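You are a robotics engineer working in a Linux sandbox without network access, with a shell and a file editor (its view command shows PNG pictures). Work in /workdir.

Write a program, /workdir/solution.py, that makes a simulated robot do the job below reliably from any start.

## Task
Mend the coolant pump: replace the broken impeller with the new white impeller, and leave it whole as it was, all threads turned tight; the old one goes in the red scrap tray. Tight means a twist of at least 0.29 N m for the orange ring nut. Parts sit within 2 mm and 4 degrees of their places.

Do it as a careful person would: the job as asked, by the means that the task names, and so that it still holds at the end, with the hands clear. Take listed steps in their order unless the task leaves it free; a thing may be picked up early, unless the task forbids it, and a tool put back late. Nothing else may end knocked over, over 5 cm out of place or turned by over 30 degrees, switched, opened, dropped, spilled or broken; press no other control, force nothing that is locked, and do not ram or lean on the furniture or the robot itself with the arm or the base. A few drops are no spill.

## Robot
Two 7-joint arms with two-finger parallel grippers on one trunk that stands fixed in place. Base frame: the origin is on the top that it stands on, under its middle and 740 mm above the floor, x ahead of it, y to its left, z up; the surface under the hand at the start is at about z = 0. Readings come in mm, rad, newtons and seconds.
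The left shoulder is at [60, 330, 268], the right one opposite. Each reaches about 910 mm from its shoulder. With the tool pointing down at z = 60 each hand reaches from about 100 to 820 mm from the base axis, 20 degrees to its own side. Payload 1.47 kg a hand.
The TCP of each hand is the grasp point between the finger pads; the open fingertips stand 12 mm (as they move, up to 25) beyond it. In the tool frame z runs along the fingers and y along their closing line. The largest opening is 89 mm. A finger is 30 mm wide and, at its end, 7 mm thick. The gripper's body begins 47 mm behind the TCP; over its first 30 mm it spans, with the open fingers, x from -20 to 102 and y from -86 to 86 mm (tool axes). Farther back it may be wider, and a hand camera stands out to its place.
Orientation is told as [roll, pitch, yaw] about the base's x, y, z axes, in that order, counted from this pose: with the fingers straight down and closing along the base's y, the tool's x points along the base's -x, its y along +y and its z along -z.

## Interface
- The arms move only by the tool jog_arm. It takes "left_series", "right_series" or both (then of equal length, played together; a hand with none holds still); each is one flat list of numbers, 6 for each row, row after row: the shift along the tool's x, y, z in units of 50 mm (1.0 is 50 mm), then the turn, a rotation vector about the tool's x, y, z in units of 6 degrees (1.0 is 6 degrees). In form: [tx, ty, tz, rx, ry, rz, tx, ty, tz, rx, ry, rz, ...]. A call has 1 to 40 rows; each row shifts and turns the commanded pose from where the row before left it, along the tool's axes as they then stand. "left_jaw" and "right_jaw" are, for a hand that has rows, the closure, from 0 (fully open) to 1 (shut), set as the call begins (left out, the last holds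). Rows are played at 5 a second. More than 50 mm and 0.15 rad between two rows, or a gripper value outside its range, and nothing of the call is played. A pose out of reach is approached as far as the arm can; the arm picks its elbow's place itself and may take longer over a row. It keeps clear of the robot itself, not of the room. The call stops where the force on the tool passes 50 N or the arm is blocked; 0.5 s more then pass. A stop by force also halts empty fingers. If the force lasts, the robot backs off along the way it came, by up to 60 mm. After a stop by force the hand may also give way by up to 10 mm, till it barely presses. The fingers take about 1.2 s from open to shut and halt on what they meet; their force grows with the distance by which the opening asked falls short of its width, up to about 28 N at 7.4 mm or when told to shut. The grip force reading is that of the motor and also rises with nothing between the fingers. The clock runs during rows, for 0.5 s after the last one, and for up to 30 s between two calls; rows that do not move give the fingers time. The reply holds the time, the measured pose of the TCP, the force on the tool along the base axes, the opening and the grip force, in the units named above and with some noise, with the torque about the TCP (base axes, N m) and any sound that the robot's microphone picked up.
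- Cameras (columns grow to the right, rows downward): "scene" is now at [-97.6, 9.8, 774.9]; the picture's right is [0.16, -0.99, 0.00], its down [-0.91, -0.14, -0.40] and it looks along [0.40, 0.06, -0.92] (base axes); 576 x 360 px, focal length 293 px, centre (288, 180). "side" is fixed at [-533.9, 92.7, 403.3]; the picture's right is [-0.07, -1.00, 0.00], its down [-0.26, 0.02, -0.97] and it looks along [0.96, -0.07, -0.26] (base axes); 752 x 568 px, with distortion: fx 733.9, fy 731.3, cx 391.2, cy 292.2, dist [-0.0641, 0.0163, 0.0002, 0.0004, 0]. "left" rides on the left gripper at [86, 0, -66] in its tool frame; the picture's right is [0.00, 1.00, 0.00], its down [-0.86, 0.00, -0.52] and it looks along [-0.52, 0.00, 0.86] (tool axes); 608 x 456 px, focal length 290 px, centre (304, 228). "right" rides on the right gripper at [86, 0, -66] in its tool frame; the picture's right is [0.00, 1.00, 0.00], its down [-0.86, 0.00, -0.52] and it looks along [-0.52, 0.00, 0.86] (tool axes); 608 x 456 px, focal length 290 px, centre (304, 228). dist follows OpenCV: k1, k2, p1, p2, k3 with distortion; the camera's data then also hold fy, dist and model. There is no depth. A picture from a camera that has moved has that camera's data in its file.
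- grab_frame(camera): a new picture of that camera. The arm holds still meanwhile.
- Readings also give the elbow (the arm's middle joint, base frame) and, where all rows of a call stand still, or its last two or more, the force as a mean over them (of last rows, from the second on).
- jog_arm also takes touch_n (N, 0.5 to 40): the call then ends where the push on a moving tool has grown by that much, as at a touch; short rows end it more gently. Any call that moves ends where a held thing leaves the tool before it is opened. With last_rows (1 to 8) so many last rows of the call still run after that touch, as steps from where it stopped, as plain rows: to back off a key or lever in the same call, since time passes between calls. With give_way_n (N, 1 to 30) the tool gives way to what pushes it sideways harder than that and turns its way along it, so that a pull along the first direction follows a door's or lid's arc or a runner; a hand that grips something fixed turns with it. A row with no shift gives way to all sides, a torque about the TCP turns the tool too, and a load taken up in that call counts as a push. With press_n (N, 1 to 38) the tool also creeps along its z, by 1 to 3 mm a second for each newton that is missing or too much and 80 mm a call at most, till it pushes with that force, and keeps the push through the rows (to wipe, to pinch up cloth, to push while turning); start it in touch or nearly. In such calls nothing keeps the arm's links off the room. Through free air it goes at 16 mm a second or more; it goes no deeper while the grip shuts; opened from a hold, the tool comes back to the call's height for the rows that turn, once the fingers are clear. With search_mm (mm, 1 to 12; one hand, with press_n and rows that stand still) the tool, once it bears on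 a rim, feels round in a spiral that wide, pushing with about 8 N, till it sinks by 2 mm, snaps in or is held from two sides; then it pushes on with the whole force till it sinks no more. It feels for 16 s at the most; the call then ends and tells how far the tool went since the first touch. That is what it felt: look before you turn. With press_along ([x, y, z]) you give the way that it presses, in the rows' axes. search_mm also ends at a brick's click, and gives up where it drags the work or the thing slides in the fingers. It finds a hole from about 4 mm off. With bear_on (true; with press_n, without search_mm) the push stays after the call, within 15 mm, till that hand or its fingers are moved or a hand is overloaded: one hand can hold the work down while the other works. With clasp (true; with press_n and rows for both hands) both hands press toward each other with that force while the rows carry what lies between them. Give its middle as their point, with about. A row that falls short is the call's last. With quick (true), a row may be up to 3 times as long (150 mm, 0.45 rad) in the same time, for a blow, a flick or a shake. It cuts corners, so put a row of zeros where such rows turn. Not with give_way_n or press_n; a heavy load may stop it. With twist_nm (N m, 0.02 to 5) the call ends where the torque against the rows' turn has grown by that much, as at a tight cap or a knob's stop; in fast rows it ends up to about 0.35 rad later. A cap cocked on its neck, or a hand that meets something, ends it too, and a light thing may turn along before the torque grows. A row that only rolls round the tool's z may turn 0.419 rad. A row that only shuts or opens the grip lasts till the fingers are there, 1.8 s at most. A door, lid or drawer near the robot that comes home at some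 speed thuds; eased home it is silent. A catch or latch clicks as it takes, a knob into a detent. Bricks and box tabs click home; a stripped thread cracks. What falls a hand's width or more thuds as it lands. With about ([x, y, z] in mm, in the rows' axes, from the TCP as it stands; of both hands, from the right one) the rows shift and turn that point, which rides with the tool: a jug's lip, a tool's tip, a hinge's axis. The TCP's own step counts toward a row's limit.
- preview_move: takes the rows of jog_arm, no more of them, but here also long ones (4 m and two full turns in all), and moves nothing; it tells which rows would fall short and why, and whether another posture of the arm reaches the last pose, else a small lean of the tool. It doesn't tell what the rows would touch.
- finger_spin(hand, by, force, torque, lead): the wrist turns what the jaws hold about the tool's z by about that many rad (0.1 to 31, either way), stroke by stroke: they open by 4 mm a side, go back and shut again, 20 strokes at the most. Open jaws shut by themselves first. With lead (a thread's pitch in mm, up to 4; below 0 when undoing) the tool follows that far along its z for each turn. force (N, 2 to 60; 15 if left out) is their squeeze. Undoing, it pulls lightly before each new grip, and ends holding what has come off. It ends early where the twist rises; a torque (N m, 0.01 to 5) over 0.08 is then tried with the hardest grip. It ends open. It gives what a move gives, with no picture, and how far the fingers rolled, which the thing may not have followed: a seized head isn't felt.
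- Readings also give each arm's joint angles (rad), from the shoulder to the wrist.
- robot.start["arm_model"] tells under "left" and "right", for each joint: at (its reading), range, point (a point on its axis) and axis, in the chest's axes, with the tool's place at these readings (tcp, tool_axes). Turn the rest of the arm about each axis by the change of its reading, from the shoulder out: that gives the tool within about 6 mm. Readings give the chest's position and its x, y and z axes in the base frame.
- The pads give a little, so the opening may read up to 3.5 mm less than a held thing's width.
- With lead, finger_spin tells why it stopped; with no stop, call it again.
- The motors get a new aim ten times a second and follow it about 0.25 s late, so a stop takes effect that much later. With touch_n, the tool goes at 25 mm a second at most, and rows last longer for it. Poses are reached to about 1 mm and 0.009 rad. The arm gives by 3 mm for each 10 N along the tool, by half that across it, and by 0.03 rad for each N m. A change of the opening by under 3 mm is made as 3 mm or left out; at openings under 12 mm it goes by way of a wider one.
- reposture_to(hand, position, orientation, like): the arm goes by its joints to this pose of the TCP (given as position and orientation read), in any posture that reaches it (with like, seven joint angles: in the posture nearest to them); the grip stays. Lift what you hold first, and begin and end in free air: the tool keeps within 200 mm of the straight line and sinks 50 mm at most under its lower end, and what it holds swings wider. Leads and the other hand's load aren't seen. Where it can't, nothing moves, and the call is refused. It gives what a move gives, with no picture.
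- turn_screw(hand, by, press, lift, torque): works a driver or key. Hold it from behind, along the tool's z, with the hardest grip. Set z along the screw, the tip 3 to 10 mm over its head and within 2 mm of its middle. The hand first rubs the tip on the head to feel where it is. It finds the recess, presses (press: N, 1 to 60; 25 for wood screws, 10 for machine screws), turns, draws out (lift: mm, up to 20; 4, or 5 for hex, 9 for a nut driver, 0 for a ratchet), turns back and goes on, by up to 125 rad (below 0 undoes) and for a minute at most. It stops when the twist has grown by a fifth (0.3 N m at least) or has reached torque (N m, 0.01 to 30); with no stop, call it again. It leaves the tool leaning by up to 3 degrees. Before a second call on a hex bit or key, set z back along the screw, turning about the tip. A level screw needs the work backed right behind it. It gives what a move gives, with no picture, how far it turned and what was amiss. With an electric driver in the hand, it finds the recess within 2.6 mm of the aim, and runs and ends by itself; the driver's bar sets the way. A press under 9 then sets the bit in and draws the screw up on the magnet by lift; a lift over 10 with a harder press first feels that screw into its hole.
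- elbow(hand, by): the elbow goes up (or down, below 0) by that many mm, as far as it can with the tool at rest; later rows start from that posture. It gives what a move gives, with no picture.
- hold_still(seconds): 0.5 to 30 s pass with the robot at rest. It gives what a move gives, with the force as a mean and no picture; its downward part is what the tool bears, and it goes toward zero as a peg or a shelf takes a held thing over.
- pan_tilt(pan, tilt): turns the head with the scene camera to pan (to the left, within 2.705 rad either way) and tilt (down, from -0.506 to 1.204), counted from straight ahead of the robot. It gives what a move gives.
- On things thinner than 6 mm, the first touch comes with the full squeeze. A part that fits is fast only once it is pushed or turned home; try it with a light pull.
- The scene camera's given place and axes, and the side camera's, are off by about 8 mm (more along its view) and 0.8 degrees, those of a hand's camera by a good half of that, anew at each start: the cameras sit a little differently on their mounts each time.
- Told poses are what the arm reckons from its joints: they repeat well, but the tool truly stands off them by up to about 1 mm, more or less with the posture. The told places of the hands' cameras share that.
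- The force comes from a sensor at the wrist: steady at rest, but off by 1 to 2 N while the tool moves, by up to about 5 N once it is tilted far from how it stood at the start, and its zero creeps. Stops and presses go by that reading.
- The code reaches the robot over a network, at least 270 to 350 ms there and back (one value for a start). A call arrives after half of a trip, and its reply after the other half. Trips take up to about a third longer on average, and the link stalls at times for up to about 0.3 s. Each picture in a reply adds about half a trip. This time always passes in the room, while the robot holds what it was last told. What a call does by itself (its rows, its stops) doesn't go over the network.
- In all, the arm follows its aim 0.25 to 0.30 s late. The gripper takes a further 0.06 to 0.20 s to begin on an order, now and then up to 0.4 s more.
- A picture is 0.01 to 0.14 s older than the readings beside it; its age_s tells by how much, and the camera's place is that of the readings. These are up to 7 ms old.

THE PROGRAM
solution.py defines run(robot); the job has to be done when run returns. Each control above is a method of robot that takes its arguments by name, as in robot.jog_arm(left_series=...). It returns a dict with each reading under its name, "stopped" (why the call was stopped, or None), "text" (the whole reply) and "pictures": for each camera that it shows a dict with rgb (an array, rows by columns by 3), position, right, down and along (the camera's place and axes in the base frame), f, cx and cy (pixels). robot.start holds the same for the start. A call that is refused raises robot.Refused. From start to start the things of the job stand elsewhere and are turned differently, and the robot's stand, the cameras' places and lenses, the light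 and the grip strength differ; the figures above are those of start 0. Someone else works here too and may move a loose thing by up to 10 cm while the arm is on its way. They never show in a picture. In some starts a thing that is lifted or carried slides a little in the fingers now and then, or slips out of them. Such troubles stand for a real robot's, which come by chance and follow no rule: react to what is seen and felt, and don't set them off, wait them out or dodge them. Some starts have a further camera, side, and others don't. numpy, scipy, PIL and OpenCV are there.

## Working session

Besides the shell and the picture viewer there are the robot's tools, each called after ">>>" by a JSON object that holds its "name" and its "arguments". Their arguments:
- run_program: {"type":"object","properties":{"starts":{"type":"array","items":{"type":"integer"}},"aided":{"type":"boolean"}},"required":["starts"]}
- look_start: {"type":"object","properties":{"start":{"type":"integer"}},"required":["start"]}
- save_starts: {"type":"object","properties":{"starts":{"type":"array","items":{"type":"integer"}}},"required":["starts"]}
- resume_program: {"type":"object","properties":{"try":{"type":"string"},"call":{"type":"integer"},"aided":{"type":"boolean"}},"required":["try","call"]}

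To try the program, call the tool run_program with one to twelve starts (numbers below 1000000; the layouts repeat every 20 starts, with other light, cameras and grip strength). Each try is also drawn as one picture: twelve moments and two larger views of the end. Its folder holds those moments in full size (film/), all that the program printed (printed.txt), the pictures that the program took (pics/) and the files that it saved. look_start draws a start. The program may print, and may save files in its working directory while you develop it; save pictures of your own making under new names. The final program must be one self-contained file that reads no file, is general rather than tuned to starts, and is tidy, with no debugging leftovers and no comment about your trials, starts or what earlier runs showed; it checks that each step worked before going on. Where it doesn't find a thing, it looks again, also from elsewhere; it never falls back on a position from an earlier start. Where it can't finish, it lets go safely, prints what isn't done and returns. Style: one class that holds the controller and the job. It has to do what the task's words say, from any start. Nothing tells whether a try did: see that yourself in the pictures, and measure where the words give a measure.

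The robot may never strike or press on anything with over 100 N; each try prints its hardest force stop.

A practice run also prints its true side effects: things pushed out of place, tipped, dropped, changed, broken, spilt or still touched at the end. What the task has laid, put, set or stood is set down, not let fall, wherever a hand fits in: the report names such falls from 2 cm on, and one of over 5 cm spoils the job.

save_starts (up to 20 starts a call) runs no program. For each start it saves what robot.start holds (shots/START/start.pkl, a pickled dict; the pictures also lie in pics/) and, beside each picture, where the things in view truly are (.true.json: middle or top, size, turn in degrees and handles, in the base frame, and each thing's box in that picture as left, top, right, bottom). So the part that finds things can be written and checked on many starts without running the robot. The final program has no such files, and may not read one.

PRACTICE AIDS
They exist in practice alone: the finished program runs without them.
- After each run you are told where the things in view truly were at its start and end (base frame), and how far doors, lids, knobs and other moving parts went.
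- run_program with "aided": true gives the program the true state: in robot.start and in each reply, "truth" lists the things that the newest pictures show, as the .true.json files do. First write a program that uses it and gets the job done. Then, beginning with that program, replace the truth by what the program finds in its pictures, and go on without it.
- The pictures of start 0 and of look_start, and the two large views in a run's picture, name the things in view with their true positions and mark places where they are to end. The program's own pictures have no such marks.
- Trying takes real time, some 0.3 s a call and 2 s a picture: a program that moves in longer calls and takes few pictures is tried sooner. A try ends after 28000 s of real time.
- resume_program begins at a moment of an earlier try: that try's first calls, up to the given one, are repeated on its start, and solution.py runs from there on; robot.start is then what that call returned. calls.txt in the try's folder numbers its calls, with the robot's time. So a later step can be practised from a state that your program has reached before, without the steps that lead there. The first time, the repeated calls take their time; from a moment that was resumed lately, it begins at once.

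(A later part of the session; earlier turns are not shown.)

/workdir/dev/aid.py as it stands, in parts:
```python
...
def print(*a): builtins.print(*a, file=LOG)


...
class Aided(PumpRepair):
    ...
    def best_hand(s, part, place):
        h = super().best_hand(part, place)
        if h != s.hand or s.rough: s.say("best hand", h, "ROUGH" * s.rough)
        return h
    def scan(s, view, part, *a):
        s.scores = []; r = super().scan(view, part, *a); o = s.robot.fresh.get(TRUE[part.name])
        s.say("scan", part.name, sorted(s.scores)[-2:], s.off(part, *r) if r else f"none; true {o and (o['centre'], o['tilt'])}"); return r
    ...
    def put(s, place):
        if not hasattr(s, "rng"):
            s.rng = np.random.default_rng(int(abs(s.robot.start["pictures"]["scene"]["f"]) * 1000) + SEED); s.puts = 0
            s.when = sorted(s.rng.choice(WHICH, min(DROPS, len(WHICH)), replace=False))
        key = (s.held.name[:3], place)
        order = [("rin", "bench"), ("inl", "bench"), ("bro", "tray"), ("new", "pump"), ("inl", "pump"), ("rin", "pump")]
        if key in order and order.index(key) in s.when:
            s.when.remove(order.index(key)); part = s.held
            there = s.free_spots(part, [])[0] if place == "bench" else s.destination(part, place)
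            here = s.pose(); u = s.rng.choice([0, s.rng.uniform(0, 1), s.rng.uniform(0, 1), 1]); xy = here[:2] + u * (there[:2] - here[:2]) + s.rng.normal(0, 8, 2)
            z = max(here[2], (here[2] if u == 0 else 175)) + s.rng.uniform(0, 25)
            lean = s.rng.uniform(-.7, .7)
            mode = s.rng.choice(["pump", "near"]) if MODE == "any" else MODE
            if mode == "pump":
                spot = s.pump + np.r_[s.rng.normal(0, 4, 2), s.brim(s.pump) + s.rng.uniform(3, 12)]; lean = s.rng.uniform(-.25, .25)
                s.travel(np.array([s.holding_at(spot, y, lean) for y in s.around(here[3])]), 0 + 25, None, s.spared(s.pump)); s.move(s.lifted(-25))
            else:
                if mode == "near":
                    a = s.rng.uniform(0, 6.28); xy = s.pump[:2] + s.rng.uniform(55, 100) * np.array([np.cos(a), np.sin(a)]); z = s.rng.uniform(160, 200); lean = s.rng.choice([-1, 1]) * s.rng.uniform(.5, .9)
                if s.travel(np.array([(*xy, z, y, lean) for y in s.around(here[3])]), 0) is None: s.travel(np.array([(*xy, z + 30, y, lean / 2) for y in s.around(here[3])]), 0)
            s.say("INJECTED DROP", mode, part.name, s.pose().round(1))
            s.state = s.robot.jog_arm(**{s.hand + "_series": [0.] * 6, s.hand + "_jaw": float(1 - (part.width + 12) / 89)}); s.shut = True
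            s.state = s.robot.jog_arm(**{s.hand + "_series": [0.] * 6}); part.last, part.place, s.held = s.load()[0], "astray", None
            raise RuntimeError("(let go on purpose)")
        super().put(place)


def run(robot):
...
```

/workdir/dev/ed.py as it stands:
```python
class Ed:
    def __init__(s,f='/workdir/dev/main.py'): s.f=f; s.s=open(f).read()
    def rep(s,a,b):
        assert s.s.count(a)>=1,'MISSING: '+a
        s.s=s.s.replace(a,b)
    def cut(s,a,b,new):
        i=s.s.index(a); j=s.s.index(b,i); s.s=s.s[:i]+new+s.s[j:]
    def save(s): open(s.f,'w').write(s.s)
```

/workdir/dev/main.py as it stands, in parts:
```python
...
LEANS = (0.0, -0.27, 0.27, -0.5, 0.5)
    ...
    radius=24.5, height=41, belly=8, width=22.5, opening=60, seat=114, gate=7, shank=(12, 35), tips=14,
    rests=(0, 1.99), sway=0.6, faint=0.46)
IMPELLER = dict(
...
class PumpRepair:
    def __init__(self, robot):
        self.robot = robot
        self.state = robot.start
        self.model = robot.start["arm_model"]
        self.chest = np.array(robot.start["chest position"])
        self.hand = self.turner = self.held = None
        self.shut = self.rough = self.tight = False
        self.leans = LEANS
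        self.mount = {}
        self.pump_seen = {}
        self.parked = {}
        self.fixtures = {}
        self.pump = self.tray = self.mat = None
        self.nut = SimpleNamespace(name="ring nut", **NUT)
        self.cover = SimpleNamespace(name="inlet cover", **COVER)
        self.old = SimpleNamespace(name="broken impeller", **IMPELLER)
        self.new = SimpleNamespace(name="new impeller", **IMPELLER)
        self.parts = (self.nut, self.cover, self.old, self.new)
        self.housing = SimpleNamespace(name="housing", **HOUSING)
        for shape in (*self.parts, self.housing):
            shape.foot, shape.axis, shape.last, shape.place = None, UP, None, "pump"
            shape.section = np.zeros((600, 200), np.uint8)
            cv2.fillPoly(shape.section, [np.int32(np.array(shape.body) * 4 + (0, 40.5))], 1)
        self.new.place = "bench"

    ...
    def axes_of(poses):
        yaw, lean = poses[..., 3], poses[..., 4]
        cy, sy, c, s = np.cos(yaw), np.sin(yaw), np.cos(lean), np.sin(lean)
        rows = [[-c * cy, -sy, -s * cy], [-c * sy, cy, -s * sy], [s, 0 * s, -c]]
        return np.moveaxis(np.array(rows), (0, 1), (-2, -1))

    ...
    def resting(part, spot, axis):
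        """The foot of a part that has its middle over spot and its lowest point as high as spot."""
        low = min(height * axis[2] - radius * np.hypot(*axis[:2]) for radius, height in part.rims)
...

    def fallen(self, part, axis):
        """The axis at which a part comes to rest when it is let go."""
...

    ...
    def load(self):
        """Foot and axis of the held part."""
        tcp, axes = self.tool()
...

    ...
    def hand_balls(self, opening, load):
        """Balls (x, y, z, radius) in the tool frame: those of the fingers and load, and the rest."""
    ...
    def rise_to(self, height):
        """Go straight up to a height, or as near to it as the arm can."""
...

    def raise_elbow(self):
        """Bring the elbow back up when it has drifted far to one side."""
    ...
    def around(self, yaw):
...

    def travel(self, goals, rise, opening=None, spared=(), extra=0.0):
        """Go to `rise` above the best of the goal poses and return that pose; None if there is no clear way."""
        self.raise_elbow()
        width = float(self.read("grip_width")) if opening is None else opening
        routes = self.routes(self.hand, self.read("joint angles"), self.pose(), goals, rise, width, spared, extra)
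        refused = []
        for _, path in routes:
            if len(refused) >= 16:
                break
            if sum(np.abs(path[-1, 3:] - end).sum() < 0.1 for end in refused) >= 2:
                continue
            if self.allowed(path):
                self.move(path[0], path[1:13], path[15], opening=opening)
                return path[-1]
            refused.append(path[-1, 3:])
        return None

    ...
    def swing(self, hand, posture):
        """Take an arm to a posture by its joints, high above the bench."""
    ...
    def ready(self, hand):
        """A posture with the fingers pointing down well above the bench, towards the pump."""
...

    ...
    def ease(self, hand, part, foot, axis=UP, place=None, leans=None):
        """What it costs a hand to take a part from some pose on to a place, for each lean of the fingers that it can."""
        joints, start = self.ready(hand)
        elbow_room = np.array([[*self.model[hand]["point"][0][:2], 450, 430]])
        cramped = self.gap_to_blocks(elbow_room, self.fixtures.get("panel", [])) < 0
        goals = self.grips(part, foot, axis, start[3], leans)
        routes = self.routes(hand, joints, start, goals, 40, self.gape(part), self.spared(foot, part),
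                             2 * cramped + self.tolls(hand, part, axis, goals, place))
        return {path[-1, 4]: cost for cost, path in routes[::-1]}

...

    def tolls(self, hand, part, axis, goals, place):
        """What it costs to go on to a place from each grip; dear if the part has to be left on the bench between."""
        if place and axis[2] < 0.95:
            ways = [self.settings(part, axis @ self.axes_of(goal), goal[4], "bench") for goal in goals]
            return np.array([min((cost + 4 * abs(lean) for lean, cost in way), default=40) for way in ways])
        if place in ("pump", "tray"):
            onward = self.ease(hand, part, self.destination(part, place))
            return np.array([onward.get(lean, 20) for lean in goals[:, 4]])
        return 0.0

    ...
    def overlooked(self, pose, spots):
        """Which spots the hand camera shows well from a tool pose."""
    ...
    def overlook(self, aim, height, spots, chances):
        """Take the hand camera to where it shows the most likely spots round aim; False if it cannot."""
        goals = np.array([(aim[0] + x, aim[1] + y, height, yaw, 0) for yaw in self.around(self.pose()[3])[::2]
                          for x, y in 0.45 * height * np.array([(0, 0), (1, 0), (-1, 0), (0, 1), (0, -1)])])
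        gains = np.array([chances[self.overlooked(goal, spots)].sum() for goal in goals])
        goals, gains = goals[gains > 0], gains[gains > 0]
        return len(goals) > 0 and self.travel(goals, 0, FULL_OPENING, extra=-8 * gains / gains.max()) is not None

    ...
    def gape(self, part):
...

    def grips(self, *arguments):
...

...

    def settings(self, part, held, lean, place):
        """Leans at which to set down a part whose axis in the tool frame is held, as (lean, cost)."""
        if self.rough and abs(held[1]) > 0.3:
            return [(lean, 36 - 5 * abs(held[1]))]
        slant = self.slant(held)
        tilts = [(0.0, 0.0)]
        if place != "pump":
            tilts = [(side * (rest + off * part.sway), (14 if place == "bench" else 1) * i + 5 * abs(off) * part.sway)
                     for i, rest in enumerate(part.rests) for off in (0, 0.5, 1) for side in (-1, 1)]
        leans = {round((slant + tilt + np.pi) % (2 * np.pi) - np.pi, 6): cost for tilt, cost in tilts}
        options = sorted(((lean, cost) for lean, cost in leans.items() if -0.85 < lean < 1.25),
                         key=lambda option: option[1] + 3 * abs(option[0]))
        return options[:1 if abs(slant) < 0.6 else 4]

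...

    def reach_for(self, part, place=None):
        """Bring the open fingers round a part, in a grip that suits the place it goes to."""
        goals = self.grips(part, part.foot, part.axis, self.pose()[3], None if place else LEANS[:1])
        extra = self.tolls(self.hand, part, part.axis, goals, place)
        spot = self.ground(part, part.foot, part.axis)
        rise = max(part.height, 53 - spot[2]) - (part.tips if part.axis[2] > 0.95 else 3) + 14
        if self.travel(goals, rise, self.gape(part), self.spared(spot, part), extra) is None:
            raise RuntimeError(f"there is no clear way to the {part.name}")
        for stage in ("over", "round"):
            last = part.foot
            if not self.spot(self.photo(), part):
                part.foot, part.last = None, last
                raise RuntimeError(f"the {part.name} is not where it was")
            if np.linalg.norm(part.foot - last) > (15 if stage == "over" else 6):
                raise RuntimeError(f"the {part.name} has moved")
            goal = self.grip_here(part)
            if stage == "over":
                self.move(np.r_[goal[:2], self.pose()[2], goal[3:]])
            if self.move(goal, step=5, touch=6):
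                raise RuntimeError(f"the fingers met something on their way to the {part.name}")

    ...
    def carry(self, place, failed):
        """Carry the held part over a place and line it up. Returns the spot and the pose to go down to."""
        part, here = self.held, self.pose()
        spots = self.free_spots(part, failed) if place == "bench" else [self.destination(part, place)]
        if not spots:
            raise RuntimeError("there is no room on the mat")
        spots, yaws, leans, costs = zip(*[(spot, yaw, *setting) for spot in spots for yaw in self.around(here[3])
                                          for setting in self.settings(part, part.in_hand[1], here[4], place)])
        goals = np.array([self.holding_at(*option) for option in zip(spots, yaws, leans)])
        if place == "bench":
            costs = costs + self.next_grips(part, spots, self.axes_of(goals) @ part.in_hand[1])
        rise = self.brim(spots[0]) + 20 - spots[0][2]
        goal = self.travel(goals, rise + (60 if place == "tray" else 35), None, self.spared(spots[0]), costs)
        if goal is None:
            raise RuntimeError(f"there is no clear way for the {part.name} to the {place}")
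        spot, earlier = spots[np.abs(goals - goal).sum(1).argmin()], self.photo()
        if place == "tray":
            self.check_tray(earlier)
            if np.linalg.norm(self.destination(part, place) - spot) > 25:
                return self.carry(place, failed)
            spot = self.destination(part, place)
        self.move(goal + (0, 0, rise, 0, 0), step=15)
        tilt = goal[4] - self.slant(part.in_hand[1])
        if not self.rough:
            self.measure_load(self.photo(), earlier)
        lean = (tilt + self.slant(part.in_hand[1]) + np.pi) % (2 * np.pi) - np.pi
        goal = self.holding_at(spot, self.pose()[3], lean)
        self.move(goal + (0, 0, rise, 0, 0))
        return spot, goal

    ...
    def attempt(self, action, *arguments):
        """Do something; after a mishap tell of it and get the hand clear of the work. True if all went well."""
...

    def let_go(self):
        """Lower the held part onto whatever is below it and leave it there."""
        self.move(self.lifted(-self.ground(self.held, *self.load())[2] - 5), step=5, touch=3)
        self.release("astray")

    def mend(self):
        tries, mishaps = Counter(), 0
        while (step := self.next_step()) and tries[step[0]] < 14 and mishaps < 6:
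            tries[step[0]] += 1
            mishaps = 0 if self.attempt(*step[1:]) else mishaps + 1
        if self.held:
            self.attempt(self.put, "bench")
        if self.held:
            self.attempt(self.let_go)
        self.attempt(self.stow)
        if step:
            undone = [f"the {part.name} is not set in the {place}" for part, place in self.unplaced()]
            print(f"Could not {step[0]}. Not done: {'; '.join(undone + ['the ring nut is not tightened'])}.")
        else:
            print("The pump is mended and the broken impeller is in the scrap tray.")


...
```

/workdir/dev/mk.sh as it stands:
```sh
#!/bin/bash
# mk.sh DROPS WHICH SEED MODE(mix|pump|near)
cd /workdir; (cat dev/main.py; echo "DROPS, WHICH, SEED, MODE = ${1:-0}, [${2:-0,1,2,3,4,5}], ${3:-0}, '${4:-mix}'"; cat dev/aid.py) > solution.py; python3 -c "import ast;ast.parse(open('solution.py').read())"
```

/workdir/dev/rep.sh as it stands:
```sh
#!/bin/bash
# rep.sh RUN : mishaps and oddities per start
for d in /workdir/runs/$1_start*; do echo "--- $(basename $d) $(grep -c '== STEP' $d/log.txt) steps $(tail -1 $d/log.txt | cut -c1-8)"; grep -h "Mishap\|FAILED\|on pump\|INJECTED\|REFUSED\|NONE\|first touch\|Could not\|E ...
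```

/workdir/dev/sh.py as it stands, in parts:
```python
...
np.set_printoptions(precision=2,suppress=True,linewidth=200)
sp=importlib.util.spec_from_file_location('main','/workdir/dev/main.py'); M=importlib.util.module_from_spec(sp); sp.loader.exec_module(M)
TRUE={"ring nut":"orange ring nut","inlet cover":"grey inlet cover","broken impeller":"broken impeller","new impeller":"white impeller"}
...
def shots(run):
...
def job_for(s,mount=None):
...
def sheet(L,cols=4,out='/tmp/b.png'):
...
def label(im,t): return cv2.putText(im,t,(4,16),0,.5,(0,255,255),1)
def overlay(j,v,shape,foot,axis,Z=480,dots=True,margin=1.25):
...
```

```bash
cd /workdir; sed -i 's/"ROUGH" \* s.rough/"ROUGH" * bool(s.rough)/' dev/aid.py; sed -n 108,140p runs/020_start34/log.txt | cut -c1-170; echo ......; sed -n 196,205p runs/020_start34/log.txt | cut -c1-170; echo; sed -n 35,76p runs/020_start38/log.txt | cut -c1-200
```

```text
#257 t=522 on pump False ring nut [0.25, 0.25, 0.25, 0.26] ([282.0, -38.0, 9.0], 180) cpu 6.8
#259 t=534 travel left [226. -34. 280.] [-112.    0.] cpu 0.2
#260 t=534 scan ring nut [0.87, 0.92] mid [282. -39.   9.] tilt 180/180 err [-0.2 -1.2 -0. ]
#262 t=540 travel left [358. -39. 170.] [-113.    0.] cpu 0.3
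#263 t=540 scan ring nut [0.91, 0.91] mid [282. -38.   9.] tilt 180/180 err [-0.3  0.  -0.4]
#263 t=540 == STEP bring the ring nut to the pump
#265 t=556 travel left [278. -36.  27.] [-202.  -17.] cpu 2.2
#266 t=556 spot ring nut [0.86] mid [282. -38.   9.] tilt 180/180 err [-0.2 -0.4 -0.5]
#269 t=562 spot ring nut [0.79] mid [282. -38.   9.] tilt 180/180 err [ 0.4 -0.4 -0. ]
#271 t=567 closed ring nut 57.1 [5.6  0.   8.43] F [ 0.4 -0.5 -0.5]
#275 t=587 travel left [ 180. -120.   29.] [ 8. 66.] cpu 2.3
#278 t=590 load ring nut [0.91, 0.91] slid [-0.1  0.1 -0. ] mid [ 161. -122.   60.] tilt 97/97 err [-0.2 -0.2  1. ]
#282 t=598 lowered high -0.2 F [ 0.3 -0.7  0.7]
#285 t=601 spot ring nut [0.9] mid [ 165. -121.   29.] tilt 90/90 err [-0.4  0.1  0.1]
#285 t=601 == STEP bring the ring nut to the pump
#287 t=608 travel left [ 163. -121.   35.] [  7. -17.] cpu 0.1
#288 t=608 spot ring nut [0.72, 0.72] mid [ 165. -120.   28.] tilt 90/90 err [-0.   0.5 -0.7]
#291 t=614 spot ring nut [0.88] mid [ 164. -121.   29.] tilt 90/90 err [-0.8  0.2  0.1]
#293 t=618 closed ring nut 56.9 [-8.62  0.    8.97] F [-0.1 -0.4 -0.3]
#297 t=638 travel left [ 163. -122.   35.] [188. -17.] cpu 2.6
#300 t=640 load ring nut [0.88, 0.88] slid [0.1 0.  0.8] mid [ 161. -123.   59.] tilt 90/90 err [ 0.7 -0.6  0.1]
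#304 t=648 lowered high -0.7 F [ 0. -1.  0.]
#307 t=652 spot ring nut [0.87] mid [ 160. -123.   28.] tilt 90/90 err [ 0.1 -0.1 -0.3]
#307 t=652 == STEP bring the ring nut to the pump
#309 t=657 travel left [ 161. -123.   33.] [-172.  -17.] cpu 0.1
#310 t=657 spot ring nut [0.88] mid [ 160. -123.   28.] tilt 90/90 err [ 0.4  0.1 -0.4]
#313 t=663 spot ring nut [0.9] mid [ 161. -123.   28.] tilt 90/90 err [ 0.7 -0.1  0.2]
#315 t=667 closed ring nut 56.9 [-8.61 -0.    9.05] F [-0.3 -0.8 -0.2]
#319 t=682 travel left [ 163. -121.   35.] [-141.  -17.] cpu 2.9
#322 t=685 load ring nut [0.89, 0.89] slid [-0.   0.1 -0.2] mid [ 161. -123.   60.] tilt 90/90 err [ 0.4 -0.5 -0.2]
#326 t=693 lowered high -0.7 F [-0.2 -0.6 -0.3]
#329 t=697 spot ring nut [0.88] mid [ 161. -123.   28.] tilt 90/90 err [ 0.1  0.2 -0.1]
#329 t=697 == STEP bring the ring nut to the pump
......
#464 t=950 spot ring nut [0.86] mid [ 161. -123.   28.] tilt 90/90 err [-0.3 -0.3 -0.8]
#467 t=956 spot ring nut [0.89] mid [ 161. -123.   29.] tilt 90/90 err [ 0.   0.  -0.3]
#469 t=960 closed ring nut 57.1 [-7.79 -0.    9.18] F [ 0.1 -0.5 -0.1]
#473 t=971 travel left [ 162. -122.   36.] [-141.  -17.] cpu 1.8
#476 t=974 load ring nut [0.91, 0.91] slid [-0.1  0.1 -0. ] mid [ 162. -122.   60.] tilt 90/90 err [ 0.8 -0.2 -0.2]
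#480 t=982 lowered high -0.5 F [ 0.4 -0.7  0.1]
#483 t=986 spot ring nut [0.88] mid [ 160. -122.   28.] tilt 90/90 err [-0.3 -0.2 -0.8]
#483 t=986 == STEP bring the ring nut to the pump
   #486 reposture_to t=993.1 left p=[475.8, 210.8, 871.3]
Could not bring the ring nut to the pump. Not done: the ring nut is not set in the pump; the ring nut is not tightened.

#97 t=172 on pump False inlet cover [0.17, 0.15, 0.18, 0.14] ([177.0, -121.0, 21.0], 180) cpu 7.0
#99 t=189 travel right [ 171. -140.  280.] [-239.    0.] cpu 0.2
#100 t=189 scan inlet cover [0.51] none; true ([177.0, -121.0, 21.0], 180)
#102 t=200 travel right [171. -86. 280.] [361.   0.] cpu 0.5
#103 t=200 scan inlet cover [] none; true ([177.0, -121.0, 21.0], 180)
#105 t=212 travel right [ 51. 166. 280.] [-239.    0.] cpu 0.4
#106 t=212 scan inlet cover [0.54] none; true ([177.0, -121.0, 21.0], 180)
#108 t=221 travel right [ 477. -140.  280.] [181.   0.] cpu 0.4
#109 t=221 scan inlet cover [0.42] none; true ([177.0, -121.0, 21.0], 180)
#111 t=229 travel right [ -39. -176.  280.] [-119.    0.] cpu 0.5
#112 t=229 scan inlet cover [] none; true ([177.0, -121.0, 21.0], 180)
   #113 elbow t=234.2 right p=[-39.6, -176.3, 280.9]
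#115 t=238 travel right [ -69. -176.  280.] [-179.    0.] cpu 0.3
#116 t=238 scan inlet cover [0.56] none; true ([177.0, -121.0, 21.0], 180)
#118 t=248 travel right [ 327. -380.  280.] [-239.    0.] cpu 0.3
#119 t=248 scan inlet cover [] none; true ([177.0, -121.0, 21.0], 180)
   #120 elbow t=253.2 right p=[327.8, -378.8, 279.9]
#122 t=258 travel right [381. 160. 280.] [181.   0.] cpu 0.4
#123 t=258 scan inlet cover [] none; true ([177.0, -121.0, 21.0], 180)
#125 t=269 travel right [  -9. -566.  280.] [-299.    0.] cpu 0.4
#126 t=269 scan inlet cover [] none; true ([177.0, -121.0, 21.0], 180)
   #127 elbow t=274.2 right p=[-5.5, -567.3, 275.5]
   #127 elbow: right hand out of reach, approached as far as the arm can: row 1
#130 t=286 travel right [465. -80. 280.] [361.   0.] cpu 0.2
#131 t=286 scan inlet cover [] none; true ([177.0, -121.0, 21.0], 180)
#133 t=294 travel right [ 477. -470.  280.] [-58.   0.] cpu 0.4
#134 t=294 scan inlet cover [] none; true ([177.0, -121.0, 21.0], 180)
#136 t=307 travel right [-375.  -20.  280.] [2. 0.] cpu 0.4
#137 t=307 scan inlet cover [0.46, 0.46] none; true ([177.0, -121.0, 21.0], 180)
   #138 elbow t=312.4 right p=[-375.5, -19.4, 277.3]
#138 t=312 travel right NONE cpu 0.3
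#140 t=321 travel right [-159.  250.  280.] [-238.    0.] cpu 0.3
#141 t=321 scan inlet cover [] none; true ([177.0, -121.0, 21.0], 180)
   #142 preview_move: right hand would fall short: row 1 (row 1: the arm would meet the robot's body; short by 10.0 mm and 0.0 rad; another posture of the arm reaches the last pose)
   #145 reposture_to REFUSED it found no way there; nothing moved
Mishap: it found no way there; nothing moved.
#145 t=326 == STEP find the inlet cover
#145 t=326 travel right NONE cpu 0.1
Mishap: there is no clear way to the pump.
#145 t=326 == STEP find the inlet cover
#145 t=326 travel right NONE cpu 0.1
Mishap: there is no clear way to the pump.
```

```bash
cd /workdir; cat > /tmp/e.py <<'E'
import sys; sys.path.insert(0,'/workdir/dev')
from ed import Ed
e=Ed()
e.rep("rests=(0, 1.99), sway=0.6","rests=(0, 1.99, np.pi), sway=0.55")
# set-down options know about the bench
e.rep("2 * cramped + self.tolls(hand, part, axis, goals, place))","2 * cramped + self.tolls(hand, part, foot, axis, goals, place))")
e.rep("extra = self.tolls(self.hand, part, part.axis, goals, place)","extra = self.tolls(self.hand, part, part.foot, part.axis, goals, place)")
e.rep("def tolls(self, hand, part, axis, goals, place):","def tolls(self, hand, part, foot, axis, goals, place):")
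e.rep('''            ways = [self.settings(part, axis @ self.axes_of(goal), goal[4], "bench") for goal in goals]
''','''            ways = [self.settings(part, (foot - goal[:3], axis) @ self.axes_of(goal), goal[4], "bench")
                    for goal in goals]
''')
e.cut('''    def settings(''','''    def reach_for(''','''    def settings(self, part, in_hand, lean, place):
        """Leans at which to set down a part that is gripped at some lean, as (lean, cost)."""
        if self.rough and abs(in_hand[1][1]) > 0.3:
            return [(lean, 36 - 5 * abs(in_hand[1][1]))]
        slant = self.slant(in_hand[1])
        if place == "pump":
            return [(slant, 0.0)]
        body, options = self.hand_balls(self.gape(part), None)[1], {}
        for (i, rest), off, side in itertools.product(enumerate(part.rests), (1, 0.5, 0), (-1, 1)):
            lean = round((slant + side * (rest + off * part.sway) + np.pi) % (2 * np.pi) - np.pi, 6)
            pose = self.holding_at(part, in_hand, np.zeros(3), 0, lean)
            if -0.85 < lean < 1.25 and (pose[2] + body[:, :3] @ self.axes_of(pose)[2] - body[:, 3]).min() > 6:
                options[lean] = (14 if place == "bench" else 1) * i + 5 * off * part.sway
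        ranked = sorted(options.items(), key=lambda option: option[1] + 3 * abs(option[0]))
        return ranked[:1 if abs(slant) < 0.6 else 4]

    def holding_at(self, part, in_hand, spot, yaw, lean):
        """The tool pose at which a part rests on a spot, given its foot and axis in the tool frame."""
        axes = self.axes_of(np.array([0, 0, 0, yaw, lean]))
        return np.r_[self.resting(part, spot, axes @ in_hand[1]) - axes @ in_hand[0], yaw, lean]

''')
e.rep('''        if not spots:
            raise RuntimeError("there is no room on the mat")
        spots, yaws, leans, costs = zip(*[(spot, yaw, *setting) for spot in spots for yaw in self.around(here[3])
                                          for setting in self.settings(part, part.in_hand[1], here[4], place)])
        goals = np.array([self.holding_at(*option) for option in zip(spots, yaws, leans)])
''','''        settings = self.settings(part, part.in_hand, here[4], place)
        if not spots or not settings:
            raise RuntimeError(f"there is no room to set the {part.name} down")
        spots, yaws, leans, costs = zip(*[(spot, yaw, *setting) for spot in spots for yaw in self.around(here[3])
                                          for setting in settings])
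        goals = np.array([self.holding_at(part, part.in_hand, *option) for option in zip(spots, yaws, leans)])
''')
e.rep("goal = self.holding_at(spot, self.pose()[3], lean)","goal = self.holding_at(part, part.in_hand, spot, self.pose()[3], lean)")
# other ways when a step repeats
e.rep('''        self.leans = LEANS
''','''        self.leans, self.variety = LEANS, 0
        self.dice = np.random.default_rng(0)
''')
e.rep('''        """Go to `rise` above the best of the goal poses and return that pose; None if there is no clear way."""
        self.raise_elbow()
''','''        """Go to `rise` above the best of the goal poses and return that pose; None if there is no clear way."""
        self.raise_elbow()
        extra = extra + self.dice.uniform(0, self.variety, len(goals))
''')
e.rep('''            tries[step[0]] += 1
            mishaps = 0 if self.attempt(*step[1:]) else mishaps + 1
''','''            self.variety = 2 * max(tries[step[0]] - 4, 0)
            tries[step[0]] += 1
            mishaps = 0 if self.attempt(*step[1:]) else mishaps + 1
            if mishaps in (2, 4) and self.hand:
                self.attempt(self.start_afresh)
''')
e.rep('''    def mend(self):
''','''    def mend(self):
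        """Take step after step. One that keeps coming up is done in more and more varied ways."""
''')
e.rep('''    def let_go(self):''','''    def start_afresh(self):
        self.rise_to(340)
        self.swing(self.hand, self.ready(self.hand)[0])

    def let_go(self):''')
# stay out from behind the mast
e.rep('''        gains = np.array([chances[self.overlooked(goal, spots)].sum() for goal in goals])
''','''        own_side = goals[:, 1] * np.sign(self.model[self.hand]["point"][0][1]) > 100
        goals = goals[(goals[:, 0] > 50) | (own_side & (goals[:, 0] > -200))]
        gains = np.array([chances[self.overlooked(goal, spots)].sum() for goal in goals])
''')
e.save()
e=Ed('/workdir/dev/aid.py'); e.rep("s.holding_at(spot, y, lean)","s.holding_at(part, part.in_hand, spot, y, lean)"); e.save()
E
python3 /tmp/e.py; cat > /tmp/v16.py <<'E'
import sys,time; sys.path.insert(0,'/workdir/dev')
from sh import *
def J(run,n):
    s=[s for s in shots(run) if s['n']==n][0]; j,v=job_for(s); j.model=pickle.load(open(f"/workdir/shots/{int(run.split('start')[1])%20}/start.pkl",'rb'))['arm_model']; return j,v
j,v=J('020_start34',307); p=j.nut; p.axis=j.fallen(p,p.axis)
for h in M.HANDS: print(h,{int(np.degrees(k)):round(float(c),1) for k,c in j.ease(h,p,p.foot,p.axis,'pump').items()})
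G=j.grips(p,p.foot,p.axis,0.)
for g in G[:26]: print(np.degrees(g[3:]).round(),[(int(np.degrees(l)),round(c,1)) for l,c in j.settings(p,(p.foot-g[:3],p.axis)@j.axes_of(g),g[4],'bench')])
j,v=J('020_start38',100); p=j.cover; p.last=j.pump; r=j.scan(v,p,p.rests,p.faint+.12,[]); print(r)
p.foot,p.axis=r
for rough in (False,True):
    j.rough=rough
    for h in M.HANDS: print(rough,h,{int(np.degrees(k)):round(float(c),1) for k,c in j.ease(h,p,p.foot,p.axis,'bench').items()})
g=j.grips(p,p.foot,p.axis,0.)[0]; print(g,[(int(np.degrees(l)),round(c,1)) for l,c in j.settings(p,(p.foot-g[:3],p.axis)@j.axes_of(g),g[4],'bench')])
E
python3 /tmp/v16.py
```

```text
left {-34: 11.1, 34: 20.7, 25: 19.4, 42: 22.1, -25: 8.1, 17: 17.9, -17: 18.0, -8: 16.9, 8: 16.9, 0: 15.8, 60: 10.8, 51: 9.1}
right {42: 24.5, 34: 22.7, 25: 22.4, 17: 21.9, -8: 21.9, 8: 21.8, -17: 21.7, 60: 20.8, 51: 12.6, -34: 13.1, -25: 10.9}
[-352.  -43.] [(-39, 14.3), (-36, 14.6), (47, 28.0), (43, 28.3)]
[-352.  -34.] [(-34, 14.0), (-30, 14.3), (-27, 14.6), (55, 28.0)]
[-352.  -26.] [(-25, 14.0), (-22, 14.3), (-18, 14.6), (57, 28.6)]
[-352.  -17.] [(-17, 14.0), (-13, 14.3), (-10, 14.6)]
[-352.   -9.] [(-8, 14.0), (-5, 14.3), (-1, 14.6)]
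[-352.    0.] [(0, 14.0), (3, 14.3), (6, 14.6)]
[-352.    9.] [(8, 14.0), (12, 14.3), (15, 14.6)]
[-352.   17.] [(17, 14.0), (20, 14.3), (24, 14.6)]
[-352.   26.] [(25, 14.0), (29, 14.3), (32, 14.6)]
[-352.   34.] [(34, 14.0), (37, 14.3), (41, 14.6)]
[-352.   43.] [(42, 14.0), (46, 14.3), (49, 14.6)]
[-352.   52.] [(-31, 0.6), (51, 14.0), (55, 14.3), (58, 14.6)]
[-352.   60.] [(-29, 0.0)]
[-172.  -43.] [(47, 0.0), (43, 0.3), (40, 0.6), (50, 0.3)]
[-172.  -34.] [(55, 0.0), (52, 0.3), (48, 0.6), (59, 0.3)]
[-172.  -26.] [(57, 0.6), (-25, 14.0), (-29, 14.3), (-32, 14.6)]
[-172.  -17.] [(-17, 14.0), (-20, 14.3), (-24, 14.6)]
[-172.   -9.] [(-8, 14.0), (-12, 14.3), (-15, 14.6)]
[-172.    0.] [(0, 14.0), (-3, 14.3), (-6, 14.6)]
[-172.    9.] [(8, 14.0), (5, 14.3), (1, 14.6)]
[-172.   17.] [(17, 14.0), (13, 14.3), (10, 14.6)]
[-172.   26.] [(25, 14.0), (22, 14.3), (18, 14.6)]
[-172.   34.] [(34, 14.0), (30, 14.3), (27, 14.6)]
[-172.   43.] [(42, 14.0), (39, 14.3), (36, 14.6)]
[-172.   52.] [(51, 14.0), (48, 14.3), (44, 14.6), (-31, 28.6)]
[-172.   60.] [(60, 14.0), (56, 14.3), (53, 14.6), (-29, 28.0)]
[array([ 177.6 , -122.02,   40.6 ]), array([ 0., -0., -1.])]
False left {}
False right {}
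True left {-28: 29.2}
True right {}
[ 177.61 -122.03   37.6    -5.15    0.  ] [(50, 15.4), (34, 16.8), (-34, 16.8), (0, 28.0)]
```

```bash
cd /workdir; sed -i 's/enumerate(part.rests), (1, 0.5, 0), (-1, 1))/enumerate(part.rests), (0, 0.5, 1), (-1, 1))/' dev/main.py; python3 dev/t_fake.py 0 2>&1 | tail -3 | cut -c1-250; N=14 dev/rep.sh 020 | grep -v "on purpose" | cut -c1-140 | awk '/^---/{p=($2~/start(23|26|28|29|31|37)$/)} p'; dev/mk.sh 2 0,1,2,3,4,5 5 mix
```

```text
START 0
l [226, 57] c1.5  | W 321 | W 321 | W 321 | W 321 | l [195, -145] c0.9  | l [226, 57] c0.0  | l [270, -70] c0.8  | l [226, 57] c1.5  | l [382, 213] c0.2  | l [103, -179] c3.0  | l [226, 57] c-0.0  | l [270, -70] c2.6  | l [226, 57] c-0.2  | l [195, -
time 314 cpu 17
--- 020_start23 21 steps cpu 82.0
#104 t=194 INJECTED DROP mix broken impeller [174.6 167.4 219.3  -2.9  -0.1]
#150 t=281 INJECTED DROP mix new impeller [ 197.5 -120.1  118.6    1.8    0.5]
Mishap: the new impeller slipped out of the fingers.
#196 t=370 lower FAILED high 37.7 F [ 0.5 -0.7  0.8]
   #207 jog_arm: the right tool went since the first touch: [0.0, -2.7, 0.0] / stopped in row 2 (right hand): it sank and bears again, or is
#207 t=391 lower FAILED high 6.3 F [0.3 1.  0.4]
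   #218 jog_arm: the right tool went since the first touch: [-6.5, -2.3, -4.0]
#218 t=424 lower FAILED high 3.3 F [ 1.5 -0.3  7.1]
Mishap: the new impeller does not go down to its place.
Mishap: the new impeller slipped out of the fingers.
#236 t=458 spot FAILED new impeller [0.1, 0.1] mid [294. -89.  26.] tilt 0/0 err [-25.6  58.5  -0.6]
Mishap: the new impeller is not where it was.
--- 020_start26 15 steps cpu 72.0
#60 t=115 INJECTED DROP mix ring nut [272.5 -24.8 211.2  -1.6  -0. ]
#73 t=132 on pump False ring nut [0.29, 0.28, 0.27, 0.26] ([261.0, -35.0, 9.0], 0) cpu 9.7
#113 t=210 INJECTED DROP mix broken impeller [188.    1.3 207.2  -3.1  -0.3]
#126 t=226 on pump False broken impeller [0.2, 0.27, 0.24, 0.21] ([206.0, 55.0, 20.0], 75) cpu 5.1
#179 t=331 spot FAILED inlet cover [0.13, 0.13] mid [341.   2.  21.] tilt 0/0 err [-19.5  59.8   0. ]
Mishap: the inlet cover is not where it was.
--- 020_start28 13 steps cpu 69.4
#82 t=154 INJECTED DROP mix inlet cover [288.2 -77.1 211.1  -0.3  -0.6]
#118 t=244 INJECTED DROP mix broken impeller [180.8  86.6 222.3  -2.4  -0.5]
#131 t=259 on pump False broken impeller [0.25, 0.24, 0.24, 0.26] ([193.0, 102.0, 27.0], 0) cpu 3.5
   #179 jog_arm: the right tool went since the first touch: [-0.6, -0.9, -18.1] / stopped in row 2 (right hand): it sank and bears again, or
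   #202 jog_arm: the right tool went since the first touch: [-1.2, 0.1, -4.0] / stopped in row 2 (right hand): it sank and bears again, or i
--- 020_start29 18 steps cpu 92.3
#98 t=182 spot FAILED broken impeller [0.49, 0.42] mid [170.   1. 110.] tilt 0/0 err [ 0.3  0.6 -0.6]
Mishap: the broken impeller is not where it was.
#110 t=195 on pump True broken impeller [0.46, 0.46, 0.46, 0.46] mid [170.   0. 111.] tilt 0/0 err [ 0.4  0.4 -0.1] cpu 4.8
   #152 jog_arm: the right tool went since the first touch: [-0.5, -1.0, -17.3] / stopped in row 2 (right hand): it sank and bears again, or
#167 t=301 INJECTED DROP mix inlet cover [258.7 -14.2 190.9   2.4  -0.7]
#180 t=317 on pump False inlet cover [0.17, 0.17, 0.14, 0.13] ([241.0, 27.0, 21.0], 0) cpu 8.2
#220 t=405 INJECTED DROP mix ring nut [206.3  27.1 197.9   1.8   0.7]
#233 t=421 on pump False ring nut [0.2, 0.2, 0.21, 0.21] ([424.0, 51.0, 9.0], 180) cpu 7.8
   #302 jog_arm: the right tool went since the first touch: [-0.9, -1.2, -5.6] / stopped in row 2 (right hand): it sank and bears again, or 
--- 020_start31 14 steps cpu 49.2
#126 t=221 INJECTED DROP mix new impeller [231.7  57.8 198.   -2.3  -0.3]
#141 t=239 on pump True new impeller [0.26, 0.26, 0.26, 0.26] mid [225.  59. 127.] tilt 9/9 err [-0.4 -0.3  0.1] cpu 4.0
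   #161 jog_arm: the left tool went since the first touch: [-1.0, 0.5, -0.1] / stopped in row 2 (left hand): it sank and bears again, or is 
#161 t=276 lower FAILED high 4.5 F [-0.2  1.5  1.1]
   #172 jog_arm: the left tool went since the first touch: [-0.6, 2.3, -1.2]
#172 t=309 lower FAILED high 3.3 F [14.6 -0.4  2.4]
   #183 jog_arm: the left tool went since the first touch: [-0.6, 2.2, -1.2]
#218 t=401 travel left NONE cpu 0.1
#220 t=405 INJECTED DROP mix ring nut [226.3  55.7 212.7  -2.9   0. ]
#235 t=422 on pump True ring nut [0.69, 0.69, 0.69, 0.69] mid [226.  57. 126.] tilt 0/0 err [-0.2  0.1 -0.1] cpu 8.2
--- 020_start37 24 steps cpu 148.
#104 t=192 INJECTED DROP mix broken impeller [179.1 -41.1 211.1   0.4   0.4]
#117 t=210 on pump True broken impeller [0.58, 0.59, 0.58, 0.59] mid [170. -49. 110.] tilt 0/0 err [-0.2  0.7 -0.6] cpu 5.1
   #159 jog_arm: the right tool went since the first touch: [0.2, -0.9, -17.7] / stopped in row 2 (right hand): it sank and bears again, or 
   #182 jog_arm: the right tool went since the first touch: [0.4, -1.6, -3.7] / stopped in row 2 (right hand): it sank and bears again, or i
#197 t=360 INJECTED DROP mix ring nut [231.8  44.7 190.7   2.5   0.4]
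#210 t=375 on pump False ring nut [0.24, 0.28, 0.28, 0.27] ([316.0, -31.0, 9.0], 180) cpu 8.3
```

```bash
cd /workdir; awk -F'[# ]' '/^ *#/{n=$0; sub(/^ *#/,"",n); n+=0} n>=151&&n<=236' runs/020_start23/log.txt | grep -v "travel\|STEP\|reposture\|elbow" | cut -c1-150; echo; awk '/^ *#/{n=$0; sub(/^ *#/,"",n); n+=0} n>=141&&n<=188' runs/020_start31/log.txt | grep -v "travel\|STEP\|reposture\|elbow" | cut -c1-150
cat > /tmp/v17.py <<'E'
import sys,time; sys.path.insert(0,'/workdir/dev')
from sh import *
L=[]
for run,lo,hi in (('020_start29',95,99),('020_start23',186,216),('020_start31',142,160)):
  for s in [s for s in shots(run) if lo<=s['n']<=hi]:
    j,v=job_for(s)
    if j.held: p=j.held; f,a=j.load()
    else: p=j.old if '29' in run else j.new; f,a=p.foot,p.axis
    if f is None: continue
    L.append(label(overlay(j,v,p,f,a,300,True,1.6),f"{run} {s['n']}"))
sheet(L,6)
E
python3 /tmp/v17.py
```

```text
#156 t=289 scan new impeller [0.58, 0.68] mid [ 205. -159.   27.] tilt 0/0 err [ 1.4 -0.2 -0.5]
#159 t=295 scan new impeller [0.88] mid [ 205. -160.   26.] tilt 0/0 err [ 1.  -0.8 -0.7]
#162 t=305 spot new impeller [0.72] mid [ 205. -159.   27.] tilt 0/0 err [ 1.3 -0.3 -0.3]
#165 t=310 spot new impeller [0.73] mid [ 205. -160.   26.] tilt 0/0 err [ 1.4 -0.5 -0.5]
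#167 t=313 closed new impeller 12.7 [-17.53   0.    63.46] F [ 0.8 -0.3  0.3]
   #171 jog_arm: stopped in row 5 (right hand): the held thing left the tool; the commanded pose is now the measured one
Mishap: the new impeller slipped out of the fingers.
#175 t=328 scan new impeller [0.84] mid [ 194. -155.   26.] tilt 0/0 err [ 0.8  0.7 -0.5]
#178 t=336 scan new impeller [0.82] mid [ 193. -156.   26.] tilt 0/0 err [-0.1 -0.3 -0.5]
#182 t=348 spot new impeller [0.87] mid [ 193. -156.   26.] tilt 0/0 err [ 0.3 -0.4 -0.6]
#185 t=352 spot new impeller [0.84] mid [ 193. -157.   26.] tilt 0/0 err [ 0.4 -0.6 -0.6]
#187 t=356 closed new impeller 12.7 [-29.62  -0.    59.96] F [ 0.7 -0.4 -0.3]
#194 t=365 load new impeller [0.74, 0.49] slid [16.2 -0.1  2.1] mid [164.   1. 171.] tilt 14/0 err [-7.5  1.8  5. ]
#196 t=370 lower FAILED high 37.7 F [ 0.5 -0.7  0.8]
#202 t=376 load new impeller [0.51, 0.08] slid [-25.6  -1.1   3.3] mid [183.  -5. 153.] tilt 28/15 err [ 2.7 -2.  -9.6]
   #207 jog_arm: the right tool went since the first touch: [0.0, -2.7, 0.0] / stopped in row 2 (right hand): it sank and bears again, or is held from
#207 t=391 lower FAILED high 6.3 F [0.3 1.  0.4]
#213 t=397 load new impeller [0.58, 0.43] slid [10.2  0.1  8.5] mid [170.   0. 163.] tilt 28/15 err [ -2.9  -0.9 -12.8]
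   #218 jog_arm: the right tool went since the first touch: [-6.5, -2.3, -4.0]
#218 t=424 lower FAILED high 3.3 F [ 1.5 -0.3  7.1]
Mishap: the new impeller does not go down to its place.
#225 t=434 load new impeller [0.58, 0.17] slid [-10.4   0.5 -16.4] mid [294. -89.  66.] tilt 25/25 err [ 1.9 -1.6 -2.7]
   #226 jog_arm: stopped in row 6 (right hand): the held thing left the tool; the commanded pose is now the measured one
Mishap: the new impeller slipped out of the fingers.
#230 t=443 scan new impeller [0.81] mid [295. -88.  27.] tilt 0/0 err [ 1.   0.6 -0.4]
#233 t=449 scan new impeller [0.94] mid [294. -89.  26.] tilt 0/0 err [ 0.4  0.5 -0.6]
#236 t=458 spot FAILED new impeller [0.1, 0.1] mid [294. -89.  26.] tilt 0/0 err [-25.6  58.5  -0.6]
Mishap: the new impeller is not where it was.

#141 t=239 on pump True new impeller [0.26, 0.26, 0.26, 0.26] mid [225.  59. 127.] tilt 9/9 err [-0.4 -0.3  0.1] cpu 4.0
#144 t=246 spot new impeller [0.61] mid [225.  57. 122.] tilt 0/9 err [ 0.2 -2.1 -5.1]
#147 t=250 spot new impeller [0.56] mid [225.  57. 122.] tilt 0/9 err [ 0.5 -2.3 -5.4]
#149 t=253 closed new impeller 12.9 [ 0.89 -0.   63.49] F [ 0.   0.4 -0.3]
#156 t=261 load new impeller [0.66, 0.39] slid [-2.2  0.  -5.1] mid [226.  59. 171.] tilt 8/9 err [-0.3 -0.1 -0. ]
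   #161 jog_arm: the left tool went since the first touch: [-1.0, 0.5, -0.1] / stopped in row 2 (left hand): it sank and bears again, or is held from 
#161 t=276 lower FAILED high 4.5 F [-0.2  1.5  1.1]
#167 t=284 load new impeller [0.72, 0.72] slid [-0.2  0.  -0.1] mid [226.  57. 167.] tilt 0/1 err [ 0.   0.3 -0.8]
   #172 jog_arm: the left tool went since the first touch: [-0.6, 2.3, -1.2]
#172 t=309 lower FAILED high 3.3 F [14.6 -0.4  2.4]
#178 t=316 load new impeller [0.71, 0.51] slid [-0.9  0.2  2.8] mid [226.  57. 163.] tilt 0/2 err [-0.7  0.1 -0.1]
   #183 jog_arm: the left tool went since the first touch: [-0.6, 2.2, -1.2]
#183 t=341 lowered high 1.0 F [9.  4.7 6.5]
#186 t=346 spot new impeller [0.66] mid [226.  57. 111.] tilt 0/0 err [-0.9  0.6 -0.2]
```

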